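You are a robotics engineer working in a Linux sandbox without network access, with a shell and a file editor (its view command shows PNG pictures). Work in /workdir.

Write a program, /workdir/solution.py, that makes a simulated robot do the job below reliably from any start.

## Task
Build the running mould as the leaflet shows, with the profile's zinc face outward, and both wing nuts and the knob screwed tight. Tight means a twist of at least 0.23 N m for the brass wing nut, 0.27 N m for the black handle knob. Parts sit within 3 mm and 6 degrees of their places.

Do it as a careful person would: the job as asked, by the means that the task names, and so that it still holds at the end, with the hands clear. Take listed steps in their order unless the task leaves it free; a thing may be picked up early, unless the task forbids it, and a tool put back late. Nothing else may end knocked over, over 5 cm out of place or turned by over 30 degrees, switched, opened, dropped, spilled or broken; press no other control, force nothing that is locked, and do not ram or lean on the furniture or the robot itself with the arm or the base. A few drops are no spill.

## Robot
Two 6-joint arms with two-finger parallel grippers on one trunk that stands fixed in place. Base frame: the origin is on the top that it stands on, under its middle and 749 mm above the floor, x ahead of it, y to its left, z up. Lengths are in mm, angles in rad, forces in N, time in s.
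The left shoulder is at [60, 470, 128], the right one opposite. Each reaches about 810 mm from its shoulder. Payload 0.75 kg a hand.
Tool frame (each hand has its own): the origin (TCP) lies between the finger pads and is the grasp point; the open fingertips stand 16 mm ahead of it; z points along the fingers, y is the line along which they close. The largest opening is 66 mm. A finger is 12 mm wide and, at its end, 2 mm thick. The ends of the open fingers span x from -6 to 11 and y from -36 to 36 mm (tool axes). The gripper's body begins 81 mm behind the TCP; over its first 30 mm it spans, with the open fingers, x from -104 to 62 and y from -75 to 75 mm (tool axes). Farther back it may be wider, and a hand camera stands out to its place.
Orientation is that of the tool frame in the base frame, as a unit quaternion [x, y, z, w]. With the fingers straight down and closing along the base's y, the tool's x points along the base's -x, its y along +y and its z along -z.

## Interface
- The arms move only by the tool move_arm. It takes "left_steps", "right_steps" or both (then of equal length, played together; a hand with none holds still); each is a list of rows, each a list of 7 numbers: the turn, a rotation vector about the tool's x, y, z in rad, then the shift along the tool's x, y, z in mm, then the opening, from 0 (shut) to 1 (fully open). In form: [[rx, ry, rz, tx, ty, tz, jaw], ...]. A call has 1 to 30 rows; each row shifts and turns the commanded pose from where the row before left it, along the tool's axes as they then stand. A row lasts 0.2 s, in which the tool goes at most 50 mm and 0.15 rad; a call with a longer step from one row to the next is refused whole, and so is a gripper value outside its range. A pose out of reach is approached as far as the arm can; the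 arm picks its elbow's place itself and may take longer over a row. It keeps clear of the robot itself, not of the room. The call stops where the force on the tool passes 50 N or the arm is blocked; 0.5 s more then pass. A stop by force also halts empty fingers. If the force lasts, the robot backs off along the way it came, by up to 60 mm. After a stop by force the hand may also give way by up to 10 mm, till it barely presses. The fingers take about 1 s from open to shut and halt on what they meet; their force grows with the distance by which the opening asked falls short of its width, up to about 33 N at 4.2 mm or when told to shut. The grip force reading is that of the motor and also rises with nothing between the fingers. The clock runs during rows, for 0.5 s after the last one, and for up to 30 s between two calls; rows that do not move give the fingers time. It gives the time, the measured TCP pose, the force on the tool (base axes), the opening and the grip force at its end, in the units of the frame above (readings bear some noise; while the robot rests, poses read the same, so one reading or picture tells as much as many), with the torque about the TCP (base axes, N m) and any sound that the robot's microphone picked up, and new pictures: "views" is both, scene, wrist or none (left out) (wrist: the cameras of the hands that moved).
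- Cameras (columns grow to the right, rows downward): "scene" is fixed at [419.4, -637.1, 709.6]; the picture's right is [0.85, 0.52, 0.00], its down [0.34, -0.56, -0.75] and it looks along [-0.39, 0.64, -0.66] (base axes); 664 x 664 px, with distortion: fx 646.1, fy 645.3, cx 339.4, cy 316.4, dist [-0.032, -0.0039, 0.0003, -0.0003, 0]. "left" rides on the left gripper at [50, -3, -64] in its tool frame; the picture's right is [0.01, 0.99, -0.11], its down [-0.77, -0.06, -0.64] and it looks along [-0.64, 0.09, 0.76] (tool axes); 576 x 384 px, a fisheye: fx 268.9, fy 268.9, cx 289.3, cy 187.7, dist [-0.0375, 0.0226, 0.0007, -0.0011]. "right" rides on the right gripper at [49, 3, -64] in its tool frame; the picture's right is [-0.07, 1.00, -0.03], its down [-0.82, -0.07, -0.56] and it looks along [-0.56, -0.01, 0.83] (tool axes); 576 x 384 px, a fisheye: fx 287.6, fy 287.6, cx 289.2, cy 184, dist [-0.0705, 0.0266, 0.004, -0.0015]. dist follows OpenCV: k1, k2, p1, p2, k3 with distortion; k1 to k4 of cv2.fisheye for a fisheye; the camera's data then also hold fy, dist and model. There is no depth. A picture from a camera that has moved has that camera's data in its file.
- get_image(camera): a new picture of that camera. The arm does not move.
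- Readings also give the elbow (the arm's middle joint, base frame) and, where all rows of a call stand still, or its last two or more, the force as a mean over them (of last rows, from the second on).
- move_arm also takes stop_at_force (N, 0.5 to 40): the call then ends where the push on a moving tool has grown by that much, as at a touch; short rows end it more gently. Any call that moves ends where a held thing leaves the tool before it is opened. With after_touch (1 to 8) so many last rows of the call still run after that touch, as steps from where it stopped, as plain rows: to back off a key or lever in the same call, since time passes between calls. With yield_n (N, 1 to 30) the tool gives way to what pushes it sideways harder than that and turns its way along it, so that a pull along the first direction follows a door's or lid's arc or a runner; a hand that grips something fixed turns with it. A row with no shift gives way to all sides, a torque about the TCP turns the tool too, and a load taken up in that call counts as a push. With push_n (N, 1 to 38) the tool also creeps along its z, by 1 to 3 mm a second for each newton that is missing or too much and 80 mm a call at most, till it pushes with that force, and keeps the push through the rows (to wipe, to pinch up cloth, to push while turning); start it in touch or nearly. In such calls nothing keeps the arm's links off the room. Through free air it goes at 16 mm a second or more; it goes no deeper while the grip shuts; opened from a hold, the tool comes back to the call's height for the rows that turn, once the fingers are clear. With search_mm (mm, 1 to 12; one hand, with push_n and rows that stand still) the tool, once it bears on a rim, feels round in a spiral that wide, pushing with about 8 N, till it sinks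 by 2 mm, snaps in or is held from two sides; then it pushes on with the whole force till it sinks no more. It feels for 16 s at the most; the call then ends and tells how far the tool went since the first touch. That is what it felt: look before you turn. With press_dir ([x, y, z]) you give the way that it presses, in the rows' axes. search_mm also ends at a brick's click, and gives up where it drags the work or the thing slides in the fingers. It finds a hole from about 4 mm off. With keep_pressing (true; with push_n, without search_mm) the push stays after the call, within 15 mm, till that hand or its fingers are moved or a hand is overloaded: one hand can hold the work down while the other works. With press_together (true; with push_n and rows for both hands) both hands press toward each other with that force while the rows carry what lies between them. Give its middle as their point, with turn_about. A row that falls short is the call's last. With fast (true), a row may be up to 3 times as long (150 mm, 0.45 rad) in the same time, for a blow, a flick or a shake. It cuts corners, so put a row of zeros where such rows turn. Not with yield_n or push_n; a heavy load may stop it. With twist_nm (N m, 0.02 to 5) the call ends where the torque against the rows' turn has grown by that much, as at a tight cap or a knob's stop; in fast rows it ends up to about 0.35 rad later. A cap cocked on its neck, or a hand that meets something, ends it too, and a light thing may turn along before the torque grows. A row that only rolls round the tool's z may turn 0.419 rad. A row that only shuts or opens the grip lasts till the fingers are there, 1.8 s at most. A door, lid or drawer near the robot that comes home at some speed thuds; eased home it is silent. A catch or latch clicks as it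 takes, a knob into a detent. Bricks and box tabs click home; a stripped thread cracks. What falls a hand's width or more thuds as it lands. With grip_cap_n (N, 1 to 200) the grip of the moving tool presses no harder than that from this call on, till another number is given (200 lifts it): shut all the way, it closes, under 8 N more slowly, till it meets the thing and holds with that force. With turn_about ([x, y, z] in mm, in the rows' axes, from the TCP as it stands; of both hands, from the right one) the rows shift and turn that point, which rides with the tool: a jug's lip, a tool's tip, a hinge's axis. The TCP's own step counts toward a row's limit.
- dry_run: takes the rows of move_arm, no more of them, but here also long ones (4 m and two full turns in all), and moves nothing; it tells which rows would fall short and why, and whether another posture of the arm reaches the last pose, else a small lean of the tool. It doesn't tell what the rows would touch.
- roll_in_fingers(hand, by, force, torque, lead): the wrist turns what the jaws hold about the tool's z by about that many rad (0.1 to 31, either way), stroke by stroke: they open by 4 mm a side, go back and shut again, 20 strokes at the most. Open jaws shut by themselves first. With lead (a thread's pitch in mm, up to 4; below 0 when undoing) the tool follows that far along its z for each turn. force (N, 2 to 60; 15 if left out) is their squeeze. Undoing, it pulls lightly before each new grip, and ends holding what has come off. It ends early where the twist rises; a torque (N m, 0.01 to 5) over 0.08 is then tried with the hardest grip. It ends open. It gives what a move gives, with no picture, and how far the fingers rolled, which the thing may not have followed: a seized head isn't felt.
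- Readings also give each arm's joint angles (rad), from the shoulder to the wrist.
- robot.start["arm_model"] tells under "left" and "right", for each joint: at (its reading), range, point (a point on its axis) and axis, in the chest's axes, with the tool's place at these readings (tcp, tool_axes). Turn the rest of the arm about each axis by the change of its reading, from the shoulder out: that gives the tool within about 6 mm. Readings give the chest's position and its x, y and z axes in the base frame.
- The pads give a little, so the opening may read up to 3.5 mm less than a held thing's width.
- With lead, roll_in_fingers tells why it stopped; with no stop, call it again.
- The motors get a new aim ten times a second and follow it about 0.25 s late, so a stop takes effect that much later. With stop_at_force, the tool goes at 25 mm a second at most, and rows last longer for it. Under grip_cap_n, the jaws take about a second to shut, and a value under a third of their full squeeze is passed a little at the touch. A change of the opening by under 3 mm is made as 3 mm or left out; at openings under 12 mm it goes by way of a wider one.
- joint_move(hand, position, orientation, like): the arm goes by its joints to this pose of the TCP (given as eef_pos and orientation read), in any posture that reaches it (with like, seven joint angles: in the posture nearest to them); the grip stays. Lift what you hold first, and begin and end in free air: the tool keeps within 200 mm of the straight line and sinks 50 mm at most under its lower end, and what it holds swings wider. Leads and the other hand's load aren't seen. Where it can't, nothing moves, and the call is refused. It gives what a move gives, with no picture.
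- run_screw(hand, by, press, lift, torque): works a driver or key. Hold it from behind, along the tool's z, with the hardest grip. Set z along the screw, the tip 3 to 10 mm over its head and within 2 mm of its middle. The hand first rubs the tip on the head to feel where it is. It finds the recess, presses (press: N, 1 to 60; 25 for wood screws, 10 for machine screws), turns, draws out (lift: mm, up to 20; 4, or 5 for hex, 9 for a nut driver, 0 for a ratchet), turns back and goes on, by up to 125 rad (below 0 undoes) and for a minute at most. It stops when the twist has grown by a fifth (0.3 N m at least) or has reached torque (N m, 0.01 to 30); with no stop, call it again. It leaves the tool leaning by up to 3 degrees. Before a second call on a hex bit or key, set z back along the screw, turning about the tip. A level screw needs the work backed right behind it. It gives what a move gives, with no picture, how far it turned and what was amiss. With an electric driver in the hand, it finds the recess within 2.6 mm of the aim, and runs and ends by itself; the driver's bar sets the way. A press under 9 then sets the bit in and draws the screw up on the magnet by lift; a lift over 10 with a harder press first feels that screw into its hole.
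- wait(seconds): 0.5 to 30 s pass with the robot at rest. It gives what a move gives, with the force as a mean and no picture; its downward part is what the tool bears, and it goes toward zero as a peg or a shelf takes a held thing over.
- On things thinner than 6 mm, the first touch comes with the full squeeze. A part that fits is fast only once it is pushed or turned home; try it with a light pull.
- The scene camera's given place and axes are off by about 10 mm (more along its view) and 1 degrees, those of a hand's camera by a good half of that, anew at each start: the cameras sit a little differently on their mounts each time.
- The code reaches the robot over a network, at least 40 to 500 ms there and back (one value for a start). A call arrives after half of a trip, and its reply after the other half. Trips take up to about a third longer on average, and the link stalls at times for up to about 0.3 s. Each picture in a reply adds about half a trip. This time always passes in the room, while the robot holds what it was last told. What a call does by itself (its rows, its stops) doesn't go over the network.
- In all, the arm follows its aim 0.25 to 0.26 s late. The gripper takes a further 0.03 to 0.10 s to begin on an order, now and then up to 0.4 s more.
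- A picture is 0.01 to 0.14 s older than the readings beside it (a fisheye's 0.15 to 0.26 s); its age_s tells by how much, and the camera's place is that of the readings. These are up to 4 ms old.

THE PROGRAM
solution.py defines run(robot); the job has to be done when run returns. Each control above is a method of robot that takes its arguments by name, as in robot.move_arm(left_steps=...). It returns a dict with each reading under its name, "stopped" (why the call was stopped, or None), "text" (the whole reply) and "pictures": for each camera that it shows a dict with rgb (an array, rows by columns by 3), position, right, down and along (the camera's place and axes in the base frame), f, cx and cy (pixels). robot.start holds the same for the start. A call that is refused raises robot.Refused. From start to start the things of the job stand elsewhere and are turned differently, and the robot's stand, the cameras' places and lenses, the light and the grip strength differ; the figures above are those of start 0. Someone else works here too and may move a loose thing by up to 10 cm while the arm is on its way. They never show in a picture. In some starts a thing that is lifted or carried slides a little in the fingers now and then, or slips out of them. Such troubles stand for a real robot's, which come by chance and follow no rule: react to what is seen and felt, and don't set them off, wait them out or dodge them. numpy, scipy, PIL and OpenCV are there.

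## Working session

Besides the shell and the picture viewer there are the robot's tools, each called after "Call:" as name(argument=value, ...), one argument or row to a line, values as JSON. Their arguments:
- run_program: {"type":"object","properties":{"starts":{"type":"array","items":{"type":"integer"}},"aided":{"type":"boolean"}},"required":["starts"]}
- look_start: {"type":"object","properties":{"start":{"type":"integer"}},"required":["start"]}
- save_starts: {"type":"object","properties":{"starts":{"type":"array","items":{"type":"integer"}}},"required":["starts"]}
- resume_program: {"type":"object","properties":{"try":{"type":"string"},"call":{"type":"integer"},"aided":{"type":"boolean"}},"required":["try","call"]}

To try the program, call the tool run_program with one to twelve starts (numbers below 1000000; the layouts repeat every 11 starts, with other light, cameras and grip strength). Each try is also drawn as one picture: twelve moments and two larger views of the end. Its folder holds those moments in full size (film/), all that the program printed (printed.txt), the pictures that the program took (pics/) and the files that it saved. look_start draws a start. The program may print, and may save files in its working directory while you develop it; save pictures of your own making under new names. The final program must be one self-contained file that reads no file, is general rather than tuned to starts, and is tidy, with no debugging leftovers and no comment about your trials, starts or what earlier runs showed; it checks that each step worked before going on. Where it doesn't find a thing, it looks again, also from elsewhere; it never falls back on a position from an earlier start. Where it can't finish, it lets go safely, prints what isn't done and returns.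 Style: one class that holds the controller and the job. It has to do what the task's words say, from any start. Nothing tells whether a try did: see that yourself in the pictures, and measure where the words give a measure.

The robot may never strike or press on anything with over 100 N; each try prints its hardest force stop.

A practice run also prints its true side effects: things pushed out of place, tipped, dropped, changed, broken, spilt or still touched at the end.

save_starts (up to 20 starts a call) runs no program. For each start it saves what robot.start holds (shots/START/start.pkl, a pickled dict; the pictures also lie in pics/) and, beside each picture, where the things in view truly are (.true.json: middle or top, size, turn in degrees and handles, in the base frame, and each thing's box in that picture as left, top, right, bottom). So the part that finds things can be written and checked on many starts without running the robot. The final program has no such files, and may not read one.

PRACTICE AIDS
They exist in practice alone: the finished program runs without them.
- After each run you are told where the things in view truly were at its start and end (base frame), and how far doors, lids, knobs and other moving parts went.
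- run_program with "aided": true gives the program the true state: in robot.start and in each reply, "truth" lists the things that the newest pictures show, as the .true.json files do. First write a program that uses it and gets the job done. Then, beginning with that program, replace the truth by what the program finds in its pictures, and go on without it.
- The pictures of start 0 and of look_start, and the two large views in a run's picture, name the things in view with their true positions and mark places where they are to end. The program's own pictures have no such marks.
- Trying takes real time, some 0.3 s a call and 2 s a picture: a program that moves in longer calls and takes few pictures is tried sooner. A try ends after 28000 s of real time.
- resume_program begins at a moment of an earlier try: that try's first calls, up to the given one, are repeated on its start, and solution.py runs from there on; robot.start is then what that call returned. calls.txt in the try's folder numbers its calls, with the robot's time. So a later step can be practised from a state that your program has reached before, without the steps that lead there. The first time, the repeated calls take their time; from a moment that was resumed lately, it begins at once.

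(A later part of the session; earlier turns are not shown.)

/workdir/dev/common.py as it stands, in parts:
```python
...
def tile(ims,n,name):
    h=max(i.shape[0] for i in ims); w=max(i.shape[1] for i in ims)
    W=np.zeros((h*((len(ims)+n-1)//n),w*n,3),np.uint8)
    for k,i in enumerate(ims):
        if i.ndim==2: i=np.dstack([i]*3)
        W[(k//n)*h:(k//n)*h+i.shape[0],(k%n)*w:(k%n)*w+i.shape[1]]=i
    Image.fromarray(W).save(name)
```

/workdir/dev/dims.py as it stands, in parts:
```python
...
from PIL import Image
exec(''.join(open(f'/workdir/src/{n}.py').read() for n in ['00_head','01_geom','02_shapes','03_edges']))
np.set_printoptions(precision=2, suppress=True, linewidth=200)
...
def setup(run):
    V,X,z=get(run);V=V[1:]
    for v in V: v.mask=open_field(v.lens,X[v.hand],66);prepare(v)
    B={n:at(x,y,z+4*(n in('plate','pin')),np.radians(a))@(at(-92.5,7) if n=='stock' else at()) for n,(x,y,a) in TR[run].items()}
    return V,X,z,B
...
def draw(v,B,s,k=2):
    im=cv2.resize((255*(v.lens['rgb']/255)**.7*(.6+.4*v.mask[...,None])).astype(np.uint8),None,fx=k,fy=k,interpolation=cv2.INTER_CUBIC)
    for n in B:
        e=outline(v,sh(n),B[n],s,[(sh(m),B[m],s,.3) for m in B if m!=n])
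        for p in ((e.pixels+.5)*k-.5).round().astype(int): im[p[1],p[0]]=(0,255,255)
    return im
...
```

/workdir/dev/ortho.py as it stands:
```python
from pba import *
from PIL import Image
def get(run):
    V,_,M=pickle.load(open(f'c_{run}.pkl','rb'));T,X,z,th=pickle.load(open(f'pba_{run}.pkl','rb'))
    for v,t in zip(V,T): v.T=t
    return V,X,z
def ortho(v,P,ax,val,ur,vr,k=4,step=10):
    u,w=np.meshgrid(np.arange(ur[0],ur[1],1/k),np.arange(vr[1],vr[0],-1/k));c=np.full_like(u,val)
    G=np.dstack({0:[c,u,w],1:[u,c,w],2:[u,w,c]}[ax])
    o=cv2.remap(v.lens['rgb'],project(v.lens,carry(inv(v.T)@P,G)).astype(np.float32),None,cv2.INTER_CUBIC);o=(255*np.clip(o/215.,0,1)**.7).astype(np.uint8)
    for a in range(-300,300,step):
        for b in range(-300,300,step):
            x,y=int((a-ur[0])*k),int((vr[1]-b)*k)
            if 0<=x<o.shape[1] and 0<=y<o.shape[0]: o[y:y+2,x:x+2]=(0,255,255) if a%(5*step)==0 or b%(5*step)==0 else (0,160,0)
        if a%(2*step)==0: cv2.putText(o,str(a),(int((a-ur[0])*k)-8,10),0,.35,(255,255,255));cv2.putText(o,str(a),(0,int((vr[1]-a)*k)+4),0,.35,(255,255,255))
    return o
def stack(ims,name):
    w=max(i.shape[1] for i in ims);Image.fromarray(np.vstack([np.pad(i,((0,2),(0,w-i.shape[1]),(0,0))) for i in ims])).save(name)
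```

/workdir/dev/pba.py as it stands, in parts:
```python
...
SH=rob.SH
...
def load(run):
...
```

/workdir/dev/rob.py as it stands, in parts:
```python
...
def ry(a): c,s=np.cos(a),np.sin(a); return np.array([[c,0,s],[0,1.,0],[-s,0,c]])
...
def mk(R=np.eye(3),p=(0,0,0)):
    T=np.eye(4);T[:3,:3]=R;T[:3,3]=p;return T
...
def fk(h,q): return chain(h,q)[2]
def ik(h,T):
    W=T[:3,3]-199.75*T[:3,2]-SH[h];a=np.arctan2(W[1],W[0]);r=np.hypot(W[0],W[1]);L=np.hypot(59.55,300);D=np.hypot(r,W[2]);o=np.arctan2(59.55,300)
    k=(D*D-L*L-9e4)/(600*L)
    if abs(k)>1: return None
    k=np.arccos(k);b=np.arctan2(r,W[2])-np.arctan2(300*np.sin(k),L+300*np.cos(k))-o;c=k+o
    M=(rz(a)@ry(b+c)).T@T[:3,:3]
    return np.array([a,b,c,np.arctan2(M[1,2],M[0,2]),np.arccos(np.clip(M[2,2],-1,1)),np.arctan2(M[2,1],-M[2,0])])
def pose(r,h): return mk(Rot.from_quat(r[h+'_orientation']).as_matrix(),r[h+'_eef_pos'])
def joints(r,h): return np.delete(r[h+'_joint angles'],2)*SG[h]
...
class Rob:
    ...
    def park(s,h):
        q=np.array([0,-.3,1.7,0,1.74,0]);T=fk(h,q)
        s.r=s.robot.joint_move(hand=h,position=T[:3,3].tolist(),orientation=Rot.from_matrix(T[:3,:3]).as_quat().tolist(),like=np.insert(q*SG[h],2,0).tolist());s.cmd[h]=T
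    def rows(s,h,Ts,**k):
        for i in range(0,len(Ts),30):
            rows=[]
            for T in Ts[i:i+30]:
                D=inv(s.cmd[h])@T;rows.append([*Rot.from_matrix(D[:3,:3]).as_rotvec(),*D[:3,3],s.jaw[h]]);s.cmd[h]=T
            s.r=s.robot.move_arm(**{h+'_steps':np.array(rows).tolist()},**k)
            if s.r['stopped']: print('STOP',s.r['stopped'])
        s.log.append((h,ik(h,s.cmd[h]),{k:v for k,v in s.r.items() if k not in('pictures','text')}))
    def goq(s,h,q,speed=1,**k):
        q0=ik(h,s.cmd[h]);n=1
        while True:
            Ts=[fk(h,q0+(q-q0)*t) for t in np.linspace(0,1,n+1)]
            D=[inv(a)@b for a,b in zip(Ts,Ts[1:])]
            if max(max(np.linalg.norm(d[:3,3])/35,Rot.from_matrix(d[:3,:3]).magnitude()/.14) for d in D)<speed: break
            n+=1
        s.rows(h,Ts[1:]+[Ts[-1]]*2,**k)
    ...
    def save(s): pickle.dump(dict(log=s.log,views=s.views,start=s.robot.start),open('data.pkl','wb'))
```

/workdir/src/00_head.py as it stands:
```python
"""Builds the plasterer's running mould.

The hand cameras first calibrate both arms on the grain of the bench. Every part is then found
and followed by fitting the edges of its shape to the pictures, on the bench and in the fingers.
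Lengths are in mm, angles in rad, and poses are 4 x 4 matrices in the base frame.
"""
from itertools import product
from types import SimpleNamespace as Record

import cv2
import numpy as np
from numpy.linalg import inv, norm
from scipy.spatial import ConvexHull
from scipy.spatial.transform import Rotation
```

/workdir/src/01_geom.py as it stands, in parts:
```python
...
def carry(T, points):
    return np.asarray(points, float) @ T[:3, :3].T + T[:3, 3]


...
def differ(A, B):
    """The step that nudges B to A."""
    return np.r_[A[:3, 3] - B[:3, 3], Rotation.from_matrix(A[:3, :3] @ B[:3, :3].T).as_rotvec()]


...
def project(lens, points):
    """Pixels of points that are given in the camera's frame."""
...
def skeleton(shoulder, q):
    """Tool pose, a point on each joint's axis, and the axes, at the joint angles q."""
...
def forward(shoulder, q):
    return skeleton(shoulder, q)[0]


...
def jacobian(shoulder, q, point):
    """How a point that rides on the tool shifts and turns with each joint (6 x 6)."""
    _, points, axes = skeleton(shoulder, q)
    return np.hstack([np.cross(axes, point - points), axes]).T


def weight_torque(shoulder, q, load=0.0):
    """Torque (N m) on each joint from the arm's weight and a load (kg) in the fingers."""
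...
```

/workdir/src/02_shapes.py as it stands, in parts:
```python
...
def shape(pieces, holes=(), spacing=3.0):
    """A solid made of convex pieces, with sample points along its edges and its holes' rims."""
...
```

```bash
cd /workdir; cat > dev/sub.py <<'EOF'
def sub(path,*pairs):
    path='/workdir/src/'+path+'.py' if '/' not in path else path
    s=open(path).read()
    for a,b in zip(pairs[::2],pairs[1::2]):
        assert s.count(a)==1,(s.count(a),a)
        s=s.replace(a,b)
    open(path,'w').write(s)
EOF
cd dev; python3 - <<'EOF'
from sub import sub
sub('02_shapes','85.0, 46.0, 12.0','85.0, 45.0, 12.0','(9.8, LAP)','(9.7, LAP)','(12.3, TOP), (9.8, TOP - 3)','(11.8, TOP), (9.7, TOP - 4)','(72, 104)','(70.5, 104)','107.5), stud','108), stud','119.5','120','120.5','121',
'(48, 22, 131, 60), (131, 60, 149, 59)','(48, 21, 131, 59), (131, 59, 149, 59)','(174, 39, 187, 10), (187, 10, 194, 0.1), (194, 0, 226.5, 0)','(174, 39, 188, 10), (188, 10, 196, 0.1), (196, 0, 226.5, 0)','(-41.5, 0, -21, 0)','(-42, 0, -21, 0)',
'box(xs, (-23, -16), (0, 74)), box(xs, (-23, -18.5), (79,))','box(xs, (-23, -15), (0, 75)), box(xs, (-23, -17.7), (80,))','((23, 42), (194, 213))','((23.5, 42.5), (196.5, 215.5))','box(xs, (-16, -9), (0, 79)) for xs in ((23, 31), (205, 213))','box(xs, (-15, -9), (0, 80)) for xs in ((23.5, 31.5), (207.5, 215.5))',
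'(80, 106)','(80, 106.5)','4.2, UP','4, UP','BRACE), 4, UP','BRACE), 3.75, UP')
EOF
python3 dims2.py | grep -E "^(s |stock|plate|\{)" | cut -c1-1100; python3 -c "
from dims import *
V,X,z,B=setup('004_start2');B,s,Ts=pickle.load(open('J_004_start2.pkl','rb'))
for v,t in zip(V,Ts): v.T=t
def crop(v,n,p,k=4,w=90):
    u=(project(v.lens,carry(inv(v.T)@B[n],p))*k).astype(int);im=np.pad(draw(v,B,s,k),((400,400),(400,400),(0,0)));return im[u[1]+400-w*2:u[1]+400+w*2,u[0]+400-w*2:u[0]+400+w*2]
g=lambda t:[v for v in V if t in v.tag]
tile([crop(v,'knob',(0,0,32),3) for v in g('knob')[:2]]+[crop(v,'nut2',(0,0,9)) for v in g('nut')[-2:]]+[crop(v,'plate',(-70,0,60),2) for v in g('plate')[1:5]]+[crop(g('stock')[i],'stock',p,5) for i,p in [(6,(32,-14,80)),(6,(205,-14,80)),(3,(32,-14,70)),(5,(32,-14,75))]],4,'a.png')
"
```

```text
s 1.0050 res 0.344 lens [ 0.04  0.06 -0.01  0.    0.03  0.06  0.12 -0.08] dev [0.11 0.1  0.08] [0.01 0.01 0.02]
{'slipper': -0.25, 'stock': 0.05, 'plate': 3.95, 'pin': 3.69, 'brace': -0.48, 'brace2': -0.5, 'nut': -0.91, 'nut2': -0.57, 'knob': 2.73, 'block': -0.2}
s 0.9985 res 0.305 lens [ 0.03  0.03 -0.02  0.   -0.01 -0.   -0.   -0.04] dev [0.09 0.12 0.11] [0.01 0.01 0.02]
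{'slipper': -0.01, 'stock': 0.06, 'plate': 2.91, 'pin': 3.75, 'brace': -0.16, 'brace2': -0.17, 'nut': -0.61, 'nut2': -0.73, 'knob': 2.79, 'block': -0.23}
stock [78,-9,0]x:[0.0,1.0,-0.5] [-21,0,0]y:[-0.4,0.0,-0.4] [85,9,0]x:[0.0,0.0,0.6] [0,-9,45]x:[0.0,0.4,0.0] [21,-9,23]z:[-0.1,-0.5,0.0] [21,0,0]y:[0.5,0.0,0.7] [48,9,11]z:[0.2,-0.7,0.0] [89,-9,40]x:[0.2,0.2,-0.5] [89,9,40]x:[0.2,-0.1,-0.5] [181,-9,24]z:[1.2,0.3,0.6] [196,0,0]y:[-0.1,0.0,-0.4] [192,9,5]z:[-0.6,0.3,-0.5] [226,-9,42]z:[-0.9,-0.1,0.0] [196,0,0]y:[-0.3,0.0,-0.5] [226,0,85]y:[-0.4,0.0,0.0] [226,9,42]z:[-0.7,0.0,0.0] [120,-23,0]x:[0.0,0.4,0.2] [120,-15,75]x:[0.0,-0.1,-1.6] [196,-19,0]y:[0.6,0.0,0.4] [216,-23,40]z:[0.5,0.1,0.0] [196,-23,40]z:[0.6,0.1,0.0] [196,-15,38]z:[0.5,0.0,0.0] [216,-16,80]y:[0.6,0.0,0.0] [216,-16,78]z:[0.4,-0.3,-0.2] [196,-20,80]y:[0.5,0.0,0.0] [196,-16,78]z:[0.8,-0.3,-0.2] [32,-9,40]z:[0.8,0.2,0.0] [24,-9,40]z:[0.4,0.8,0.0] [208,-9,40]z:[-0.8,0.2,0.0] [208,-12,80]y:[1.1,0.0,0.0] RING(165,0),z85,r3:[0.11,0.25,0.6,-0.09] RING(165,0),zside,r3:[-0.03,0.24,-0.13,-0.12] RING(165,0),z120,r3:[0.17,0.16,0.1,-0.22] RING(165,0),zside,r2:[-0.26,-0.27,-0.18,-0.26] RING(165,0),z121,r2:[-0.07,-0.08,-0.03,0.03] RING(0,0),z85,r4:[-0.3,-0.37,-0.32,-0.26]
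plate [-86,-2,40]z:[-0.3,0.5,0.0] [-12,2,22]x:[0.0,1.2,0.0] [12,-2,46]z:[0.4,0.3,0.0] [4,-2,33]z:[1.0,0.3,-0.8] [4,2,33]z:[0.5,0.3,-0.4] [19,-2,50]x:[0.0,0.0,0.8] [35,2,40]x:[0.1,0.8,0.5] [52,-2,30]x:[0.3,-0.4,0.4] [52,2,30]x:[0.7,0.8,0.8] [86,0,80]y:[0.3,0.0,-0.4] [-68,0,80]y:[-0.6,0.0,0.5] [-36,-2,93]z:[0.2,0.5,0.0] [-68,-2,93]z:[0.0,0.7,0.0] [-36,0,106]y:[0.2,0.0,0.6] [-68,2,93]z:[-0.9,-0.3,0.0] [-52,2,106]x:[0.0,0.2,0.8]
```

View /workdir/dev/a.png

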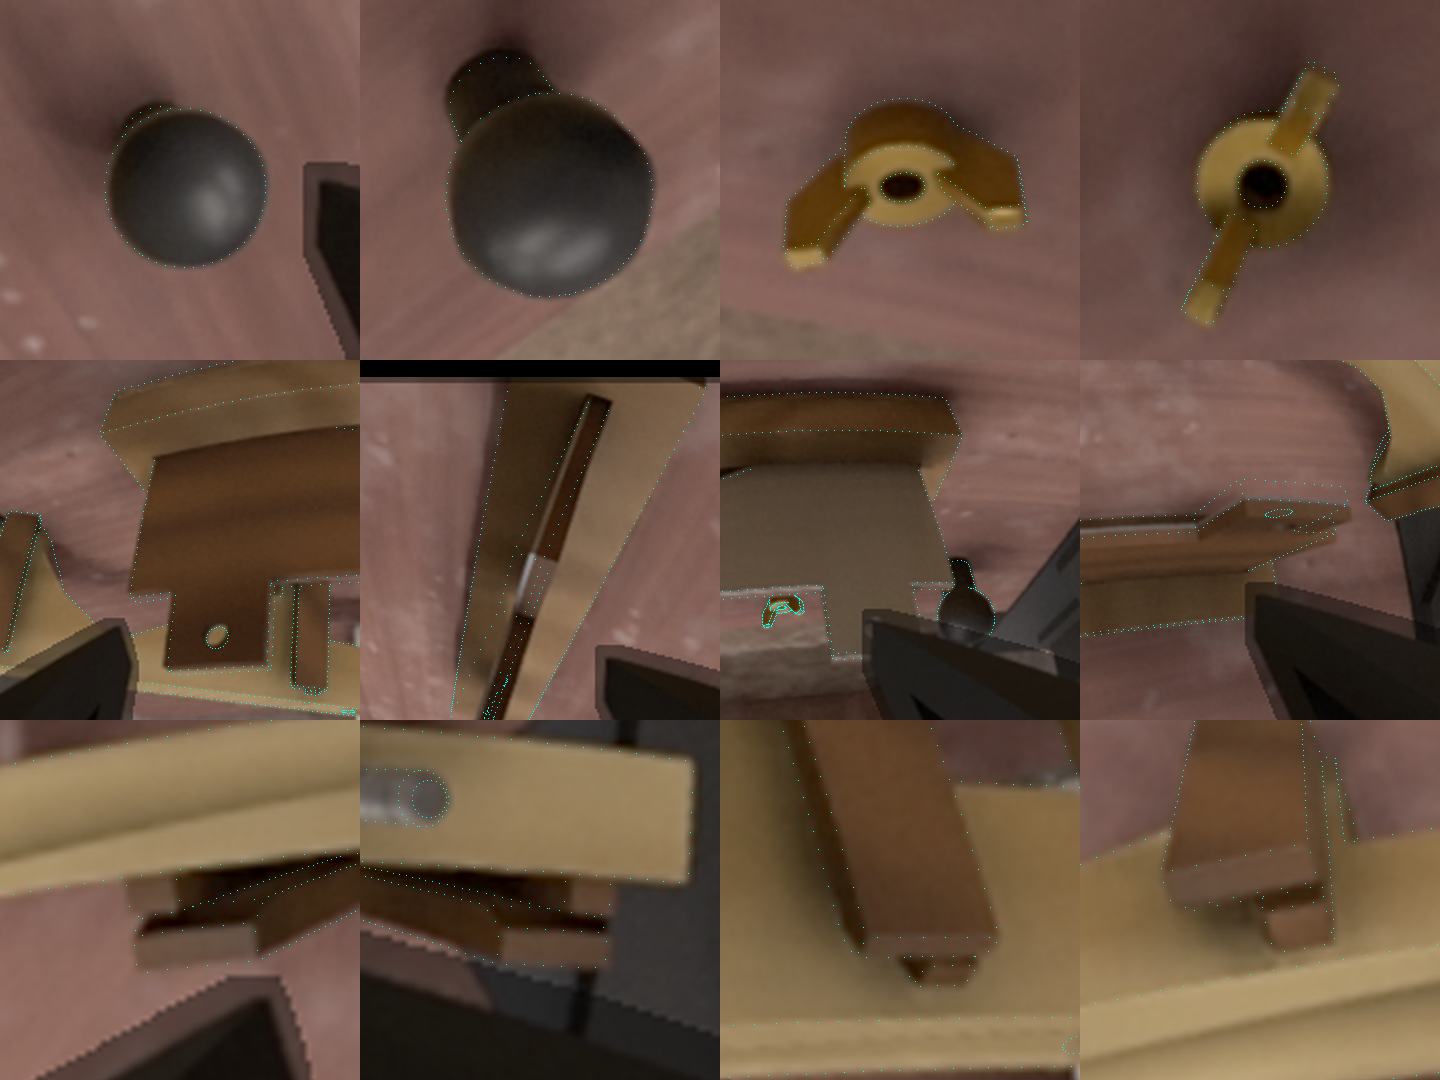

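```bash
cd /workdir/dev
python3 - <<'EOF'
from sub import sub
sub('02_shapes','36 + 19 * np.cos(a)','38 + 17.2 * np.cos(a)','[(5, 1), (8, 1), (16, 10), (16, 19), (11.5, 19), (5, 10)]','[(4.5, 0.5), (8, 0.5), (15.8, 9), (15.8, 19), (11, 19), (4.5, 9)]','(8, 0), (8, 10)','(8, 0), (8, 9)','(0, 0, 10), 2.9','(0, 0, 9), 2.8',
'(196.5, 215.5))]','(197, 216))]','((23.5, 31.5), (207.5, 215.5))','((23.5, 32), (207.5, 216))','226.5, 0)','226, 0)','(80, 106.5)','(80, 107)','(3.75, 4), (3.75, 58)','(3.85, 4), (3.85, 58)','(9, 58), (9, 74)','(8.85, 58), (8.85, 73.7)',
'''    solid = shape(sheet''','''    return shape(sheet''','''                  [((-52, 2.5 * side, 97), 3.5, np.array([0.0, side, 0.0])) for side in (-1, 1)])
    return solid''','''                 [((-52, 2.5 * side, 97.5), 3.5, np.array([0.0, side, 0.0])) for side in (-1, 1)])''')
EOF
python3 dims2.py | grep -E "^(s |\{)" | cut -c1-300
cat > ctl.py <<'EOF'
from pba import *
for run in ['004_start10','004_start2']:
  L=pickle.load(open(f'../runs/{run}/data.pkl','rb'))['log']
  for h in SH:
    l=[x for x in L if x[0]==h and h+'_mean force' in x[2]];qc=np.array([x[1] for x in l]);q=np.array([rob.joints(x[2],h) for x in l]);e=(qc-q)[1:];d=np.diff(q,axis=0);dc=np.diff(qc,axis=0);g=np.array([weight_torque(SH[h],a) for a in q[1:]])
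    tau=np.array([jacobian(SH[h],a,forward(SH[h],a)[:3,3]).T@np.r_[np.array(x[2][h+'_mean force'])/1e3,x[2][h+'_ft_torque']] for a,x in zip(q[1:],l[1:])])
    print(run,h)
    for j in range(6):
        m=(np.abs(d[:,j])>.004)&(d[:,j]*dc[:,j]>0);big=np.abs(d[m,j])>.06;s=np.sign(d[m,j])
        A=np.c_[np.ones(m.sum()),-g[m,j],s*~big,s*big];x=np.linalg.lstsq(A,e[m,j],rcond=1e-3)[0]
        A2=np.c_[np.ones(len(e)),-g[:,j],-tau[:,j]];y=np.linalg.lstsq(A2,e[:,j],rcond=1e-3)[0]
        print('  j',j,'c,g,band small,big',x*1e3,'sd %.2f'%(1e3*np.std(e[m,j]-A@x)),'| c,g,1/k',y*1e3,'sd %.2f'%(1e3*np.std(e[:,j]-A2@y)),'g %.2f'%np.abs(g[:,j]).mean())
EOF
python3 ctl.py
```

```text
s 1.0051 res 0.335 lens [ 0.04  0.05 -0.01  0.01  0.04  0.07  0.13 -0.08] dev [0.11 0.1  0.08] [0.01 0.01 0.02]
{'slipper': -0.25, 'stock': -0.01, 'plate': 3.86, 'pin': 3.79, 'brace': -0.47, 'brace2': -0.49, 'nut': -0.28, 'nut2': -0.04, 'knob': 0.88, 'block': -0.22}
s 0.9985 res 0.296 lens [ 0.03  0.02 -0.02  0.   -0.   -0.01 -0.01 -0.03] dev [0.1  0.12 0.11] [0.01 0.01 0.02]
{'slipper': -0.0, 'stock': 0.05, 'plate': 2.83, 'pin': 3.87, 'brace': -0.16, 'brace2': -0.17, 'nut': 0.02, 'nut2': -0.13, 'knob': 1.7, 'block': -0.21}
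004_start10 left
  j 0 c,g,band small,big [-1.99 -0.    4.45  4.08] sd 2.30 | c,g,1/k [-1.95  0.    3.62] sd 4.13 g 0.00
  j 1 c,g,band small,big [1.24 2.17 6.84 9.18] sd 4.34 | c,g,1/k [-8.11  0.33  2.42] sd 7.52 g 5.18
  j 2 c,g,band small,big [-4.37  1.52  5.82  8.15] sd 5.99 | c,g,1/k [3.15 3.13 3.03] sd 6.76 g 3.73
  j 3 c,g,band small,big [-0.29 15.04  1.77  1.13] sd 2.75 | c,g,1/k [-0.23 16.91  3.28] sd 2.97 g 0.11
  j 4 c,g,band small,big [-1.48 10.19  1.4   2.12] sd 3.68 | c,g,1/k [-1.8  12.02  0.12] sd 4.34 g 0.09
  j 5 c,g,band small,big [ -0.6  -40.89   4.22   7.34] sd 3.65 | c,g,1/k [ -1.06 -32.54  51.56] sd 3.69 g 0.01
004_start10 right
  j 0 c,g,band small,big [0.95 0.   4.84 5.43] sd 2.84 | c,g,1/k [1.06 0.   6.69] sd 4.90 g 0.00
  j 1 c,g,band small,big [-0.96  2.24  8.26  9.68] sd 4.13 | c,g,1/k [-6.57  0.87  4.11] sd 8.37 g 5.31
  j 2 c,g,band small,big [0.37 1.61 4.98 6.95] sd 4.82 | c,g,1/k [7.43 3.34 3.06] sd 4.72 g 3.71
  j 3 c,g,band small,big [ 0.48 14.02  1.54  3.66] sd 3.27 | c,g,1/k [ 0.49 20.37 -2.99] sd 3.98 g 0.11
  j 4 c,g,band small,big [-3.31  7.59  1.41  2.4 ] sd 3.52 | c,g,1/k [-3.45 10.32 -0.47] sd 3.97 g 0.14
  j 5 c,g,band small,big [ 1.82 33.28  5.39  8.32] sd 4.67 | c,g,1/k [ 1.52 35.8  51.75] sd 5.63 g 0.01
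004_start2 left
  j 0 c,g,band small,big [-1.21  0.    5.68  5.11] sd 3.15 | c,g,1/k [-0.44  0.    8.  ] sd 4.94 g 0.00
  j 1 c,g,band small,big [3.35 2.89 7.5  7.75] sd 4.40 | c,g,1/k [-4.02  1.34  2.68] sd 7.28 g 5.02
  j 2 c,g,band small,big [-6.62  0.17  4.41  6.49] sd 5.38 | c,g,1/k [1.2  2.1  2.29] sd 6.13 g 3.71
  j 3 c,g,band small,big [-0.42 10.28  2.27  3.45] sd 3.18 | c,g,1/k [-0.31 18.56 -0.43] sd 3.80 g 0.09
  j 4 c,g,band small,big [-2.72 12.32  1.8   0.63] sd 4.09 | c,g,1/k [-2.96 12.2   0.56] sd 4.17 g 0.09
  j 5 c,g,band small,big [-0.54  8.28  3.8   6.77] sd 4.25 | c,g,1/k [-0.52 -4.22 45.31] sd 4.66 g 0.01
004_start2 right
  j 0 c,g,band small,big [-1.23 -0.    4.14  4.8 ] sd 3.81 | c,g,1/k [-1.28  0.    4.97] sd 4.90 g 0.00
  j 1 c,g,band small,big [-0.92  2.28  6.61  9.38] sd 5.23 | c,g,1/k [-6.29  0.88  2.69] sd 8.70 g 4.94
  j 2 c,g,band small,big [12.72  5.4   4.51  9.57] sd 6.45 | c,g,1/k [15.03  5.6   3.11] sd 7.61 g 3.74
  j 3 c,g,band small,big [0.22 7.74 1.51 2.82] sd 3.55 | c,g,1/k [ 0.38 13.22  1.27] sd 3.80 g 0.13
  j 4 c,g,band small,big [-2.91  9.8   1.45  2.93] sd 4.38 | c,g,1/k [-3.19 13.54 -0.21] sd 4.86 g 0.14
  j 5 c,g,band small,big [ -0.31 -49.35   3.85   6.33] sd 5.57 | c,g,1/k [  0.   -67.97  43.32] sd 5.80 g 0.01
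```

```bash
cd /workdir/dev; python3 -c "import matplotlib" ; cat > ctl2.py <<'EOF'
from pba import *
L=pickle.load(open(f'../runs/004_start10/data.pkl','rb'))['log'];h='left'
l=[x for x in L if x[0]==h]
for x in l[:24]:
    q=rob.joints(x[2],h);T=rob.pose(x[2],h);C=forward(SH[h],x[1]);d=differ(C,T)
    tau=jacobian(SH[h],q,T[:3,3]).T@np.r_[np.array(x[2].get(h+'_mean force',x[2][h+'_ft_force']))/1e3,x[2][h+'_ft_torque']]
    print((x[1]*1e3).astype(int),((x[1]-q)*1e3).round().astype(int),-tau,d[:3].round(1))
EOF
python3 ctl2.py
```

```text
[-1344    29  1687     0  1424 -2916] [ -1  -8 -15   0  -1  -6] [ 0.12 -0.57 -2.62  0.08 -1.53 -0.1 ] [ 0.6 -3.4  6.8]
[-1348    48  1702   -40  1396 -2919] [-5 -3  0 -1  2 -4] [-0.03  0.86  0.72 -0.06 -0.05 -0.06] [-2.2 -0.3  2.2]
[-1355    51  1705    -8  1379 -2925] [-4 -6  1  0 -1 -3] [-0.16  1.14  0.96 -0.22  0.03 -0.12] [-1.7 -0.6  2.3]
[-1324    61  1715   -16  1355 -2922] [ 2 -6 -1  0 -3 -1] [0.29 1.05 1.08 0.12 0.1  0.03] [ 1.3 -0.7  3.1]
[-821 -211 1699 -116 1728 -890] [  2 -18 -17   2   1   4] [ 0.14 -1.03 -0.96  0.03  0.25  0.14] [0.8 0.3 9.5]
[-821 -219 1708 -103 1733 -902] [  1 -18  -8   2  -4  -9] [ 0.09 -0.73 -0.07  0.04  0.63 -0.1 ] [0.3 0.8 7.1]
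[-810 -226 1721 -119 1747 -903] [  3 -16  -2  -1   3  -8] [-0.02  0.05  2.18  0.1   1.43 -0.03] [-1.2  2.2  5.3]
[-829 -231 1722 -115 1732 -919] [-10 -20  -2   3  -4 -11] [-0.39 -0.27  1.59 -0.19  1.04 -0.1 ] [-2.9 -0.5  5.8]
[-1398   328   987     0  1825 -1286] [ -2  -7 -16   2   0  -2] [-0.08 -0.97 -2.94 -0.   -2.04 -0.06] [-0.6 -1.1  7.6]
[-1402   316   998     3  1839 -1291] [ -7 -19  -5   2  -1  -7] [-0.29  0.14  0.71 -0.1   0.65 -0.12] [-2.8  1.6  9.5]
[-1424   314   992    15  1842 -1316] [ -8 -20 -12   5   2  -5] [-0.47 -0.38  0.51 -0.18  0.69 -0.1 ] [-2.4  1.4 12.4]
[-1442   327  1002     5  1842 -1309] [-5 -7 -7 -1  4  1] [-0.28  1.12  1.31 -0.15  0.46  0.03] [-2.1  0.6  4.7]
[-1277   575   750   261  1909  1142] [  2  -6 -16   4   0   7] [-0.57 -1.42 -3.48  0.16 -2.85  0.15] [ 2.2 -0.7  7.5]
[-1279   575   729   266  1899  1155] [  0 -14  -6   1  -7   2] [-0.72 -1.48 -3.39  0.22 -2.81  0.12] [ 0.7 -0.5  8.2]
[-1281   585   747   272  1886  1133] [-2 -7 -7  1 -1 -5] [ 0.18  1.2   0.89 -0.02  0.18 -0.16] [-0.3 -0.3  5.6]
[-1254   584   737   274  1883  1145] [  2  -9 -13   2  -4   5] [-0.7  -1.36 -3.24  0.18 -2.7   0.09] [ 1.9 -0.5  8.5]
[-1480    81  1458     0  1601  2669] [ -9 -23  -2   0  -3   0] [-0.2   0.14  2.71 -0.06  1.8   0.11] [-3.9  1.   9.5]
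[-1502    44  1467    38  1586  2651] [ -6 -21  -3  -2  -2  -4] [-0.17  0.18  2.76 -0.17  1.87 -0.13] [-2.3  1.2  9.7]
[-1494    31  1460    32  1594  2645] [  3 -24 -11  -5   1 -10] [ 0.29 -1.06  0.34  0.14  0.94 -0.08] [ 0.4  0.9 12.3]
[-1489    29  1447    28  1580  2645] [  2 -23 -13  -2  -5  -6] [ 0.29 -1.48 -1.25  0.13 -0.06 -0.08] [ 1.1 -0.8 12.9]
[-1477   110  1558   -56  1707  -253] [ 2 -4 -4  0  3 -8] [ 0.26  1.    0.81  0.11  0.04 -0.11] [ 0.7 -0.   2.5]
[-1481   117  1562   -73  1720  -262] [-1 -7 -8 -2 -3 -5] [ 0.01  0.61 -0.08 -0.03 -0.34 -0.07] [-0.6 -1.6  4.4]
[-1497   103  1556   -49  1702  -260] [ -6 -20 -14   3  -7  -3] [-0.2  -1.01 -1.12 -0.12 -0.18  0.02] [-1.5 -3.1 10. ]
[-1529   103  1570   -52  1693  -256] [ -5 -20  -4  -1   0   0] [-0.24 -0.17  2.39 -0.11  1.59 -0.02] [-2.4  0.4  8.1]Traceback (most recent call last):
  File "<string>", line 1, in <module>
    import matplotlib
ModuleNotFoundError: No module named 'matplotlib'
```

```bash
cd /workdir; cat > solution.py <<'EOF'
import sys; sys.path.insert(0,'/workdir/dev')
from rob import *
def run(robot):
    R=Rob(robot); rng=np.random.default_rng(1);h='left'
    try:
        R.park('left');R.park('right')
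        q=ik(h,mk(ry(np.pi),[200,20,190]));R.goq(h,q)
        for sg in (1,-1,1):
            for i in range(28): q=q+sg*.001*np.array([1,1,-1,1,1,1]);R.rows(h,[fk(h,q)])
        for i in range(16):
            q=q+rng.normal(size=6)*.002;a=np.array([5,8,6,2,2,5])*1e-3
            R.rows(h,[fk(h,q+a*k*(-1)**j) for j,k in enumerate(np.linspace(2.2,.6,14))]+[fk(h,q)])
    finally: R.save()
EOF
cat > dev/ctl3.py <<'EOF'
from pba import *
import glob
L=pickle.load(open(sorted(glob.glob('../runs/*/data.pkl'))[-1],'rb'))['log'];h='left'
def fine(r,h):
    q=rob.joints(r,h);T=rob.pose(r,h);F,P,A=skeleton(SH[h],q);J=jacobian(SH[h],q,F[:3,3]);Je=jacobian(SH[h],q,P[2])[:3]*[1,1,0,0,0,0]
    w=1/np.r_[[.1]*3,[.001]*3,[.1]*3,[.0008]*6];M=np.vstack([J,Je,np.eye(6)]);e=np.r_[differ(T,F),r[h+'_elbow']-P[2],np.zeros(6)]
    x=np.linalg.lstsq(M*w[:,None],e*w,rcond=None)[0];return q+x,e-M@x
Q=np.array([fine(x[2],h)[0] for x in L]);C=np.array([x[1] for x in L]);R=np.array([fine(x[2],h)[1] for x in L]);print(R.std(0)*np.r_[1,1,1,1e3,1e3,1e3,1,1,1,[1e3]*6])
for j in range(6): print(j,' '.join('%.1f'%v+(' |' if i%28==0 else '') for i,v in enumerate((Q[:85,j]-C[0,j])*1e3)))
print(((Q-C)[85:]*1e3).T.round(1))
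print(np.array([rob.pose(x[2],h)[:3,3]-forward(SH[h],x[1])[:3,3] for x in L[85:]]).T.round(1))
EOF
```

```text
(no output)
```

Call:
run_program(
  starts=[2],
  aided=true,
)

```text
start 2: the program ran to its end; ended at 145 s after 103 calls; force stops 0; side effects: none; picture: runs/005_start2/film.png
truly, at the start (base frame, mm): slotted beech slipper middle [142.0, 180.0, 58.0], turned -88.0 degrees; notched pine stock middle [241.0, -266.0, 58.0], turned -127.0 degrees; zinc profile plate middle [138.0, -150.0, 55.0], turned 86.0 degrees; red-headed locking pin middle [146.0, -40.0, 39.0], turned -16.0 degrees; dark wooden brace middle [167.0, 275.0, 3.0], turned -5.0 degrees; dark wooden brace middle [198.0, 329.0, 3.0], turned -11.0 degrees; brass wing nut middle [53.0, -82.0, 7.0], turned -100.0 degrees; brass wing nut middle [-18.0, -173.0, 7.0], turned -55.0 degrees; black handle knob middle [9.0, -292.0, 25.0], turned -83.0 degrees; leaflet middle [482.0, -18.0, 125.0], turned -98.0 degrees; slotted wooden block middle [139.0, -135.0, 10.0], turned -94.0 degrees
truly, at the end (base frame, mm): slotted beech slipper middle [142.0, 180.0, 58.0], turned -88.0 degrees; notched pine stock middle [241.0, -266.0, 58.0], turned -127.0 degrees; zinc profile plate middle [138.0, -150.0, 55.0], turned 86.0 degrees; red-headed locking pin middle [146.0, -40.0, 39.0], turned -16.0 degrees; dark wooden brace middle [167.0, 275.0, 3.0], turned -5.0 degrees; dark wooden brace middle [198.0, 329.0, 3.0], turned -11.0 degrees; brass wing nut middle [53.0, -82.0, 7.0], turned -100.0 degrees; brass wing nut middle [-18.0, -173.0, 7.0], turned -55.0 degrees; black handle knob middle [9.0, -292.0, 25.0], turned -83.0 degrees; slotted wooden block middle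 [139.0, -135.0, 10.0], turned -94.0 degrees; leaflet middle [482.0, -18.0, 125.0], turned -98.0 degrees
```

```bash
cd /workdir/dev; python3 ctl3.py
```

```text
[0.08 0.08 0.08 0.88 0.81 0.56 0.25 0.22 0.24 0.58 0.94 0.94 0.69 0.79 0.35]
0 1.7 | 2.2 2.3 2.3 1.7 2.1 1.7 1.7 1.7 1.7 4.2 4.2 6.8 7.6 7.7 8.6 11.1 11.7 12.8 14.0 14.0 17.5 17.5 19.6 19.7 19.7 23.4 23.6 23.7 | 23.7 23.7 23.7 23.7 23.7 23.9 23.9 23.8 24.0 24.0 23.8 22.2 21.4 21.1 21.2 19.1 16.5 14.5 14.6 13.6 12.9 9.9 10.0 8.2 8.2 8.2 5.3 4.6 | 4.5 4.5 4.4 4.7 4.7 4.5 4.4 4.2 4.2 5.0 8.9 8.9 8.8 9.5 10.3 12.3 14.5 15.4 16.9 18.3 18.3 18.7 20.0 20.0 20.0 22.6 22.6 22.6 |
1 13.1 | 11.8 11.7 11.7 13.2 13.0 14.6 14.6 14.6 14.6 15.2 15.2 15.3 24.0 24.2 24.1 25.0 25.0 25.2 25.2 25.5 28.0 28.0 28.2 28.2 28.2 28.6 36.1 35.9 | 35.6 35.7 35.6 35.7 35.5 35.7 35.6 35.7 35.7 35.7 35.6 34.9 34.8 34.7 35.0 34.9 34.7 34.8 34.8 34.8 34.8 34.0 32.4 32.1 32.1 32.1 31.8 30.7 | 30.7 30.7 30.8 30.7 30.7 30.6 30.8 30.7 30.7 30.9 31.2 31.2 31.4 31.4 30.0 29.8 30.5 30.5 30.5 30.7 30.7 30.6 31.2 31.2 31.2 35.1 35.4 35.4 |
2 12.0 | 13.4 13.6 13.6 11.8 11.8 12.3 12.3 12.3 12.3 11.8 11.8 11.8 2.7 2.3 2.0 1.5 1.3 1.0 0.9 1.8 1.4 1.4 0.9 1.0 1.0 0.5 -10.3 -10.0 | -9.7 -9.5 -9.7 -9.8 -9.4 -8.9 -8.6 -8.8 -8.8 -8.7 -8.5 -7.0 -7.0 -7.4 -6.8 -6.5 -5.0 -4.8 -4.9 -4.6 -4.7 -2.0 3.5 3.6 3.6 3.6 4.1 4.2 | 4.2 4.2 4.3 6.2 6.2 7.1 7.0 7.2 7.2 6.6 5.9 5.9 5.9 5.8 7.4 7.5 6.7 6.6 6.7 7.0 7.0 2.3 -2.4 -2.4 -2.4 -7.7 -8.4 -8.4 |
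3 1.5 | 0.6 0.7 0.7 1.3 1.2 7.8 7.8 7.8 7.8 6.5 6.5 7.6 12.2 12.4 12.5 12.1 12.2 12.7 17.8 18.0 17.6 17.6 19.1 19.1 19.1 18.2 22.8 23.7 | 23.5 23.5 23.5 23.7 23.7 21.3 21.0 21.2 20.6 20.7 20.7 18.7 18.4 18.5 15.4 14.5 15.2 14.2 11.3 11.1 10.5 8.4 5.1 5.2 5.2 5.2 6.0 5.7 | 5.6 5.6 5.6 5.2 5.2 5.6 6.9 7.5 7.5 7.3 6.9 6.9 8.6 9.1 9.1 10.0 8.3 9.8 10.7 11.3 11.3 20.4 18.8 18.8 18.8 21.7 21.6 21.6 |
4 3.6 | 2.0 0.9 0.9 1.7 -2.4 2.6 2.6 2.6 2.6 2.3 2.3 2.6 12.8 13.5 12.4 11.3 10.5 10.0 14.4 14.8 15.2 15.2 15.6 15.8 15.8 15.0 28.7 22.9 | 21.8 20.2 21.8 22.8 23.4 17.7 16.2 17.8 17.9 18.1 19.0 14.1 14.3 16.9 15.6 15.1 13.0 12.8 12.7 12.7 12.6 7.4 -1.0 -0.9 -0.9 -0.9 -1.8 0.2 | 0.2 0.2 -0.1 -1.1 -1.1 -2.4 3.0 3.1 3.1 3.6 5.0 5.0 8.2 8.1 6.2 6.8 7.3 8.3 11.7 11.3 11.3 20.4 20.9 20.9 20.9 22.2 22.4 22.4 |
5 10.6 | 10.8 10.8 10.8 10.6 10.8 8.6 8.6 8.6 8.6 8.8 8.8 8.3 8.7 9.5 11.0 12.6 14.1 15.7 16.3 16.3 19.4 19.4 22.7 22.7 22.7 26.0 26.2 26.2 | 26.2 26.2 26.2 26.2 26.2 26.3 26.2 26.2 26.3 26.3 26.2 23.0 22.6 22.5 21.3 17.8 15.6 13.6 13.6 12.0 11.1 8.7 8.0 5.6 5.6 5.6 3.8 3.6 | 3.5 3.5 3.5 3.6 3.6 3.5 3.5 3.4 3.4 5.2 7.1 7.1 9.0 10.6 10.9 12.3 14.3 15.9 17.7 18.9 18.9 20.4 20.9 20.9 20.9 24.4 24.4 24.4 |
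[[  1.    4.2   5.    2.4   5.    1.5   3.    3.    6.1   4.2   4.1   5.1   7.1   6.8   4.5   2.6]
 [ 13.2  15.9  16.4  16.4  15.5  16.5  16.5  18.2  20.8  23.1  20.4  18.9  17.3  17.9  16.8  16.1]
 [ 18.7  21.   24.8  14.7  23.8  27.9  13.2  16.8  13.2  18.4  24.8  22.7  21.9  18.6  19.5  22.9]
 [ -1.5  -1.3  -2.7  -1.7  -2.3   0.9  -0.4  -2.5  -2.2  -0.3  -1.8  -1.2  -2.1  -1.5  -1.7  -3. ]
 [ -5.9  -6.9  -9.3  -7.2 -13.2  -9.2  -5.3  -8.8  -7.9 -12.9 -13.  -14.5  -9.   -0.9  -7.5 -10.4]
 [  3.3   5.6   3.9   3.9   5.1   5.3   7.6   9.3   7.    7.5   7.2  10.8   5.4   5.6   4.4   2.2]]
[[ -0.4   0.9   0.9   0.6   1.4  -0.1   1.1   0.7   2.3   1.8   1.    1.8   2.3   1.9   1.2  -0. ]
 [  1.8   2.5   2.7   0.8   1.7   3.1   0.8   0.7   0.8   0.5   1.6   1.2   2.4   3.3   1.8   1.6]
 [-11.8 -13.6 -15.1 -12.1 -14.4 -15.9 -11.8 -13.7 -13.6 -16.2 -17.  -15.7 -14.7 -13.9 -13.7 -14.4]]
```

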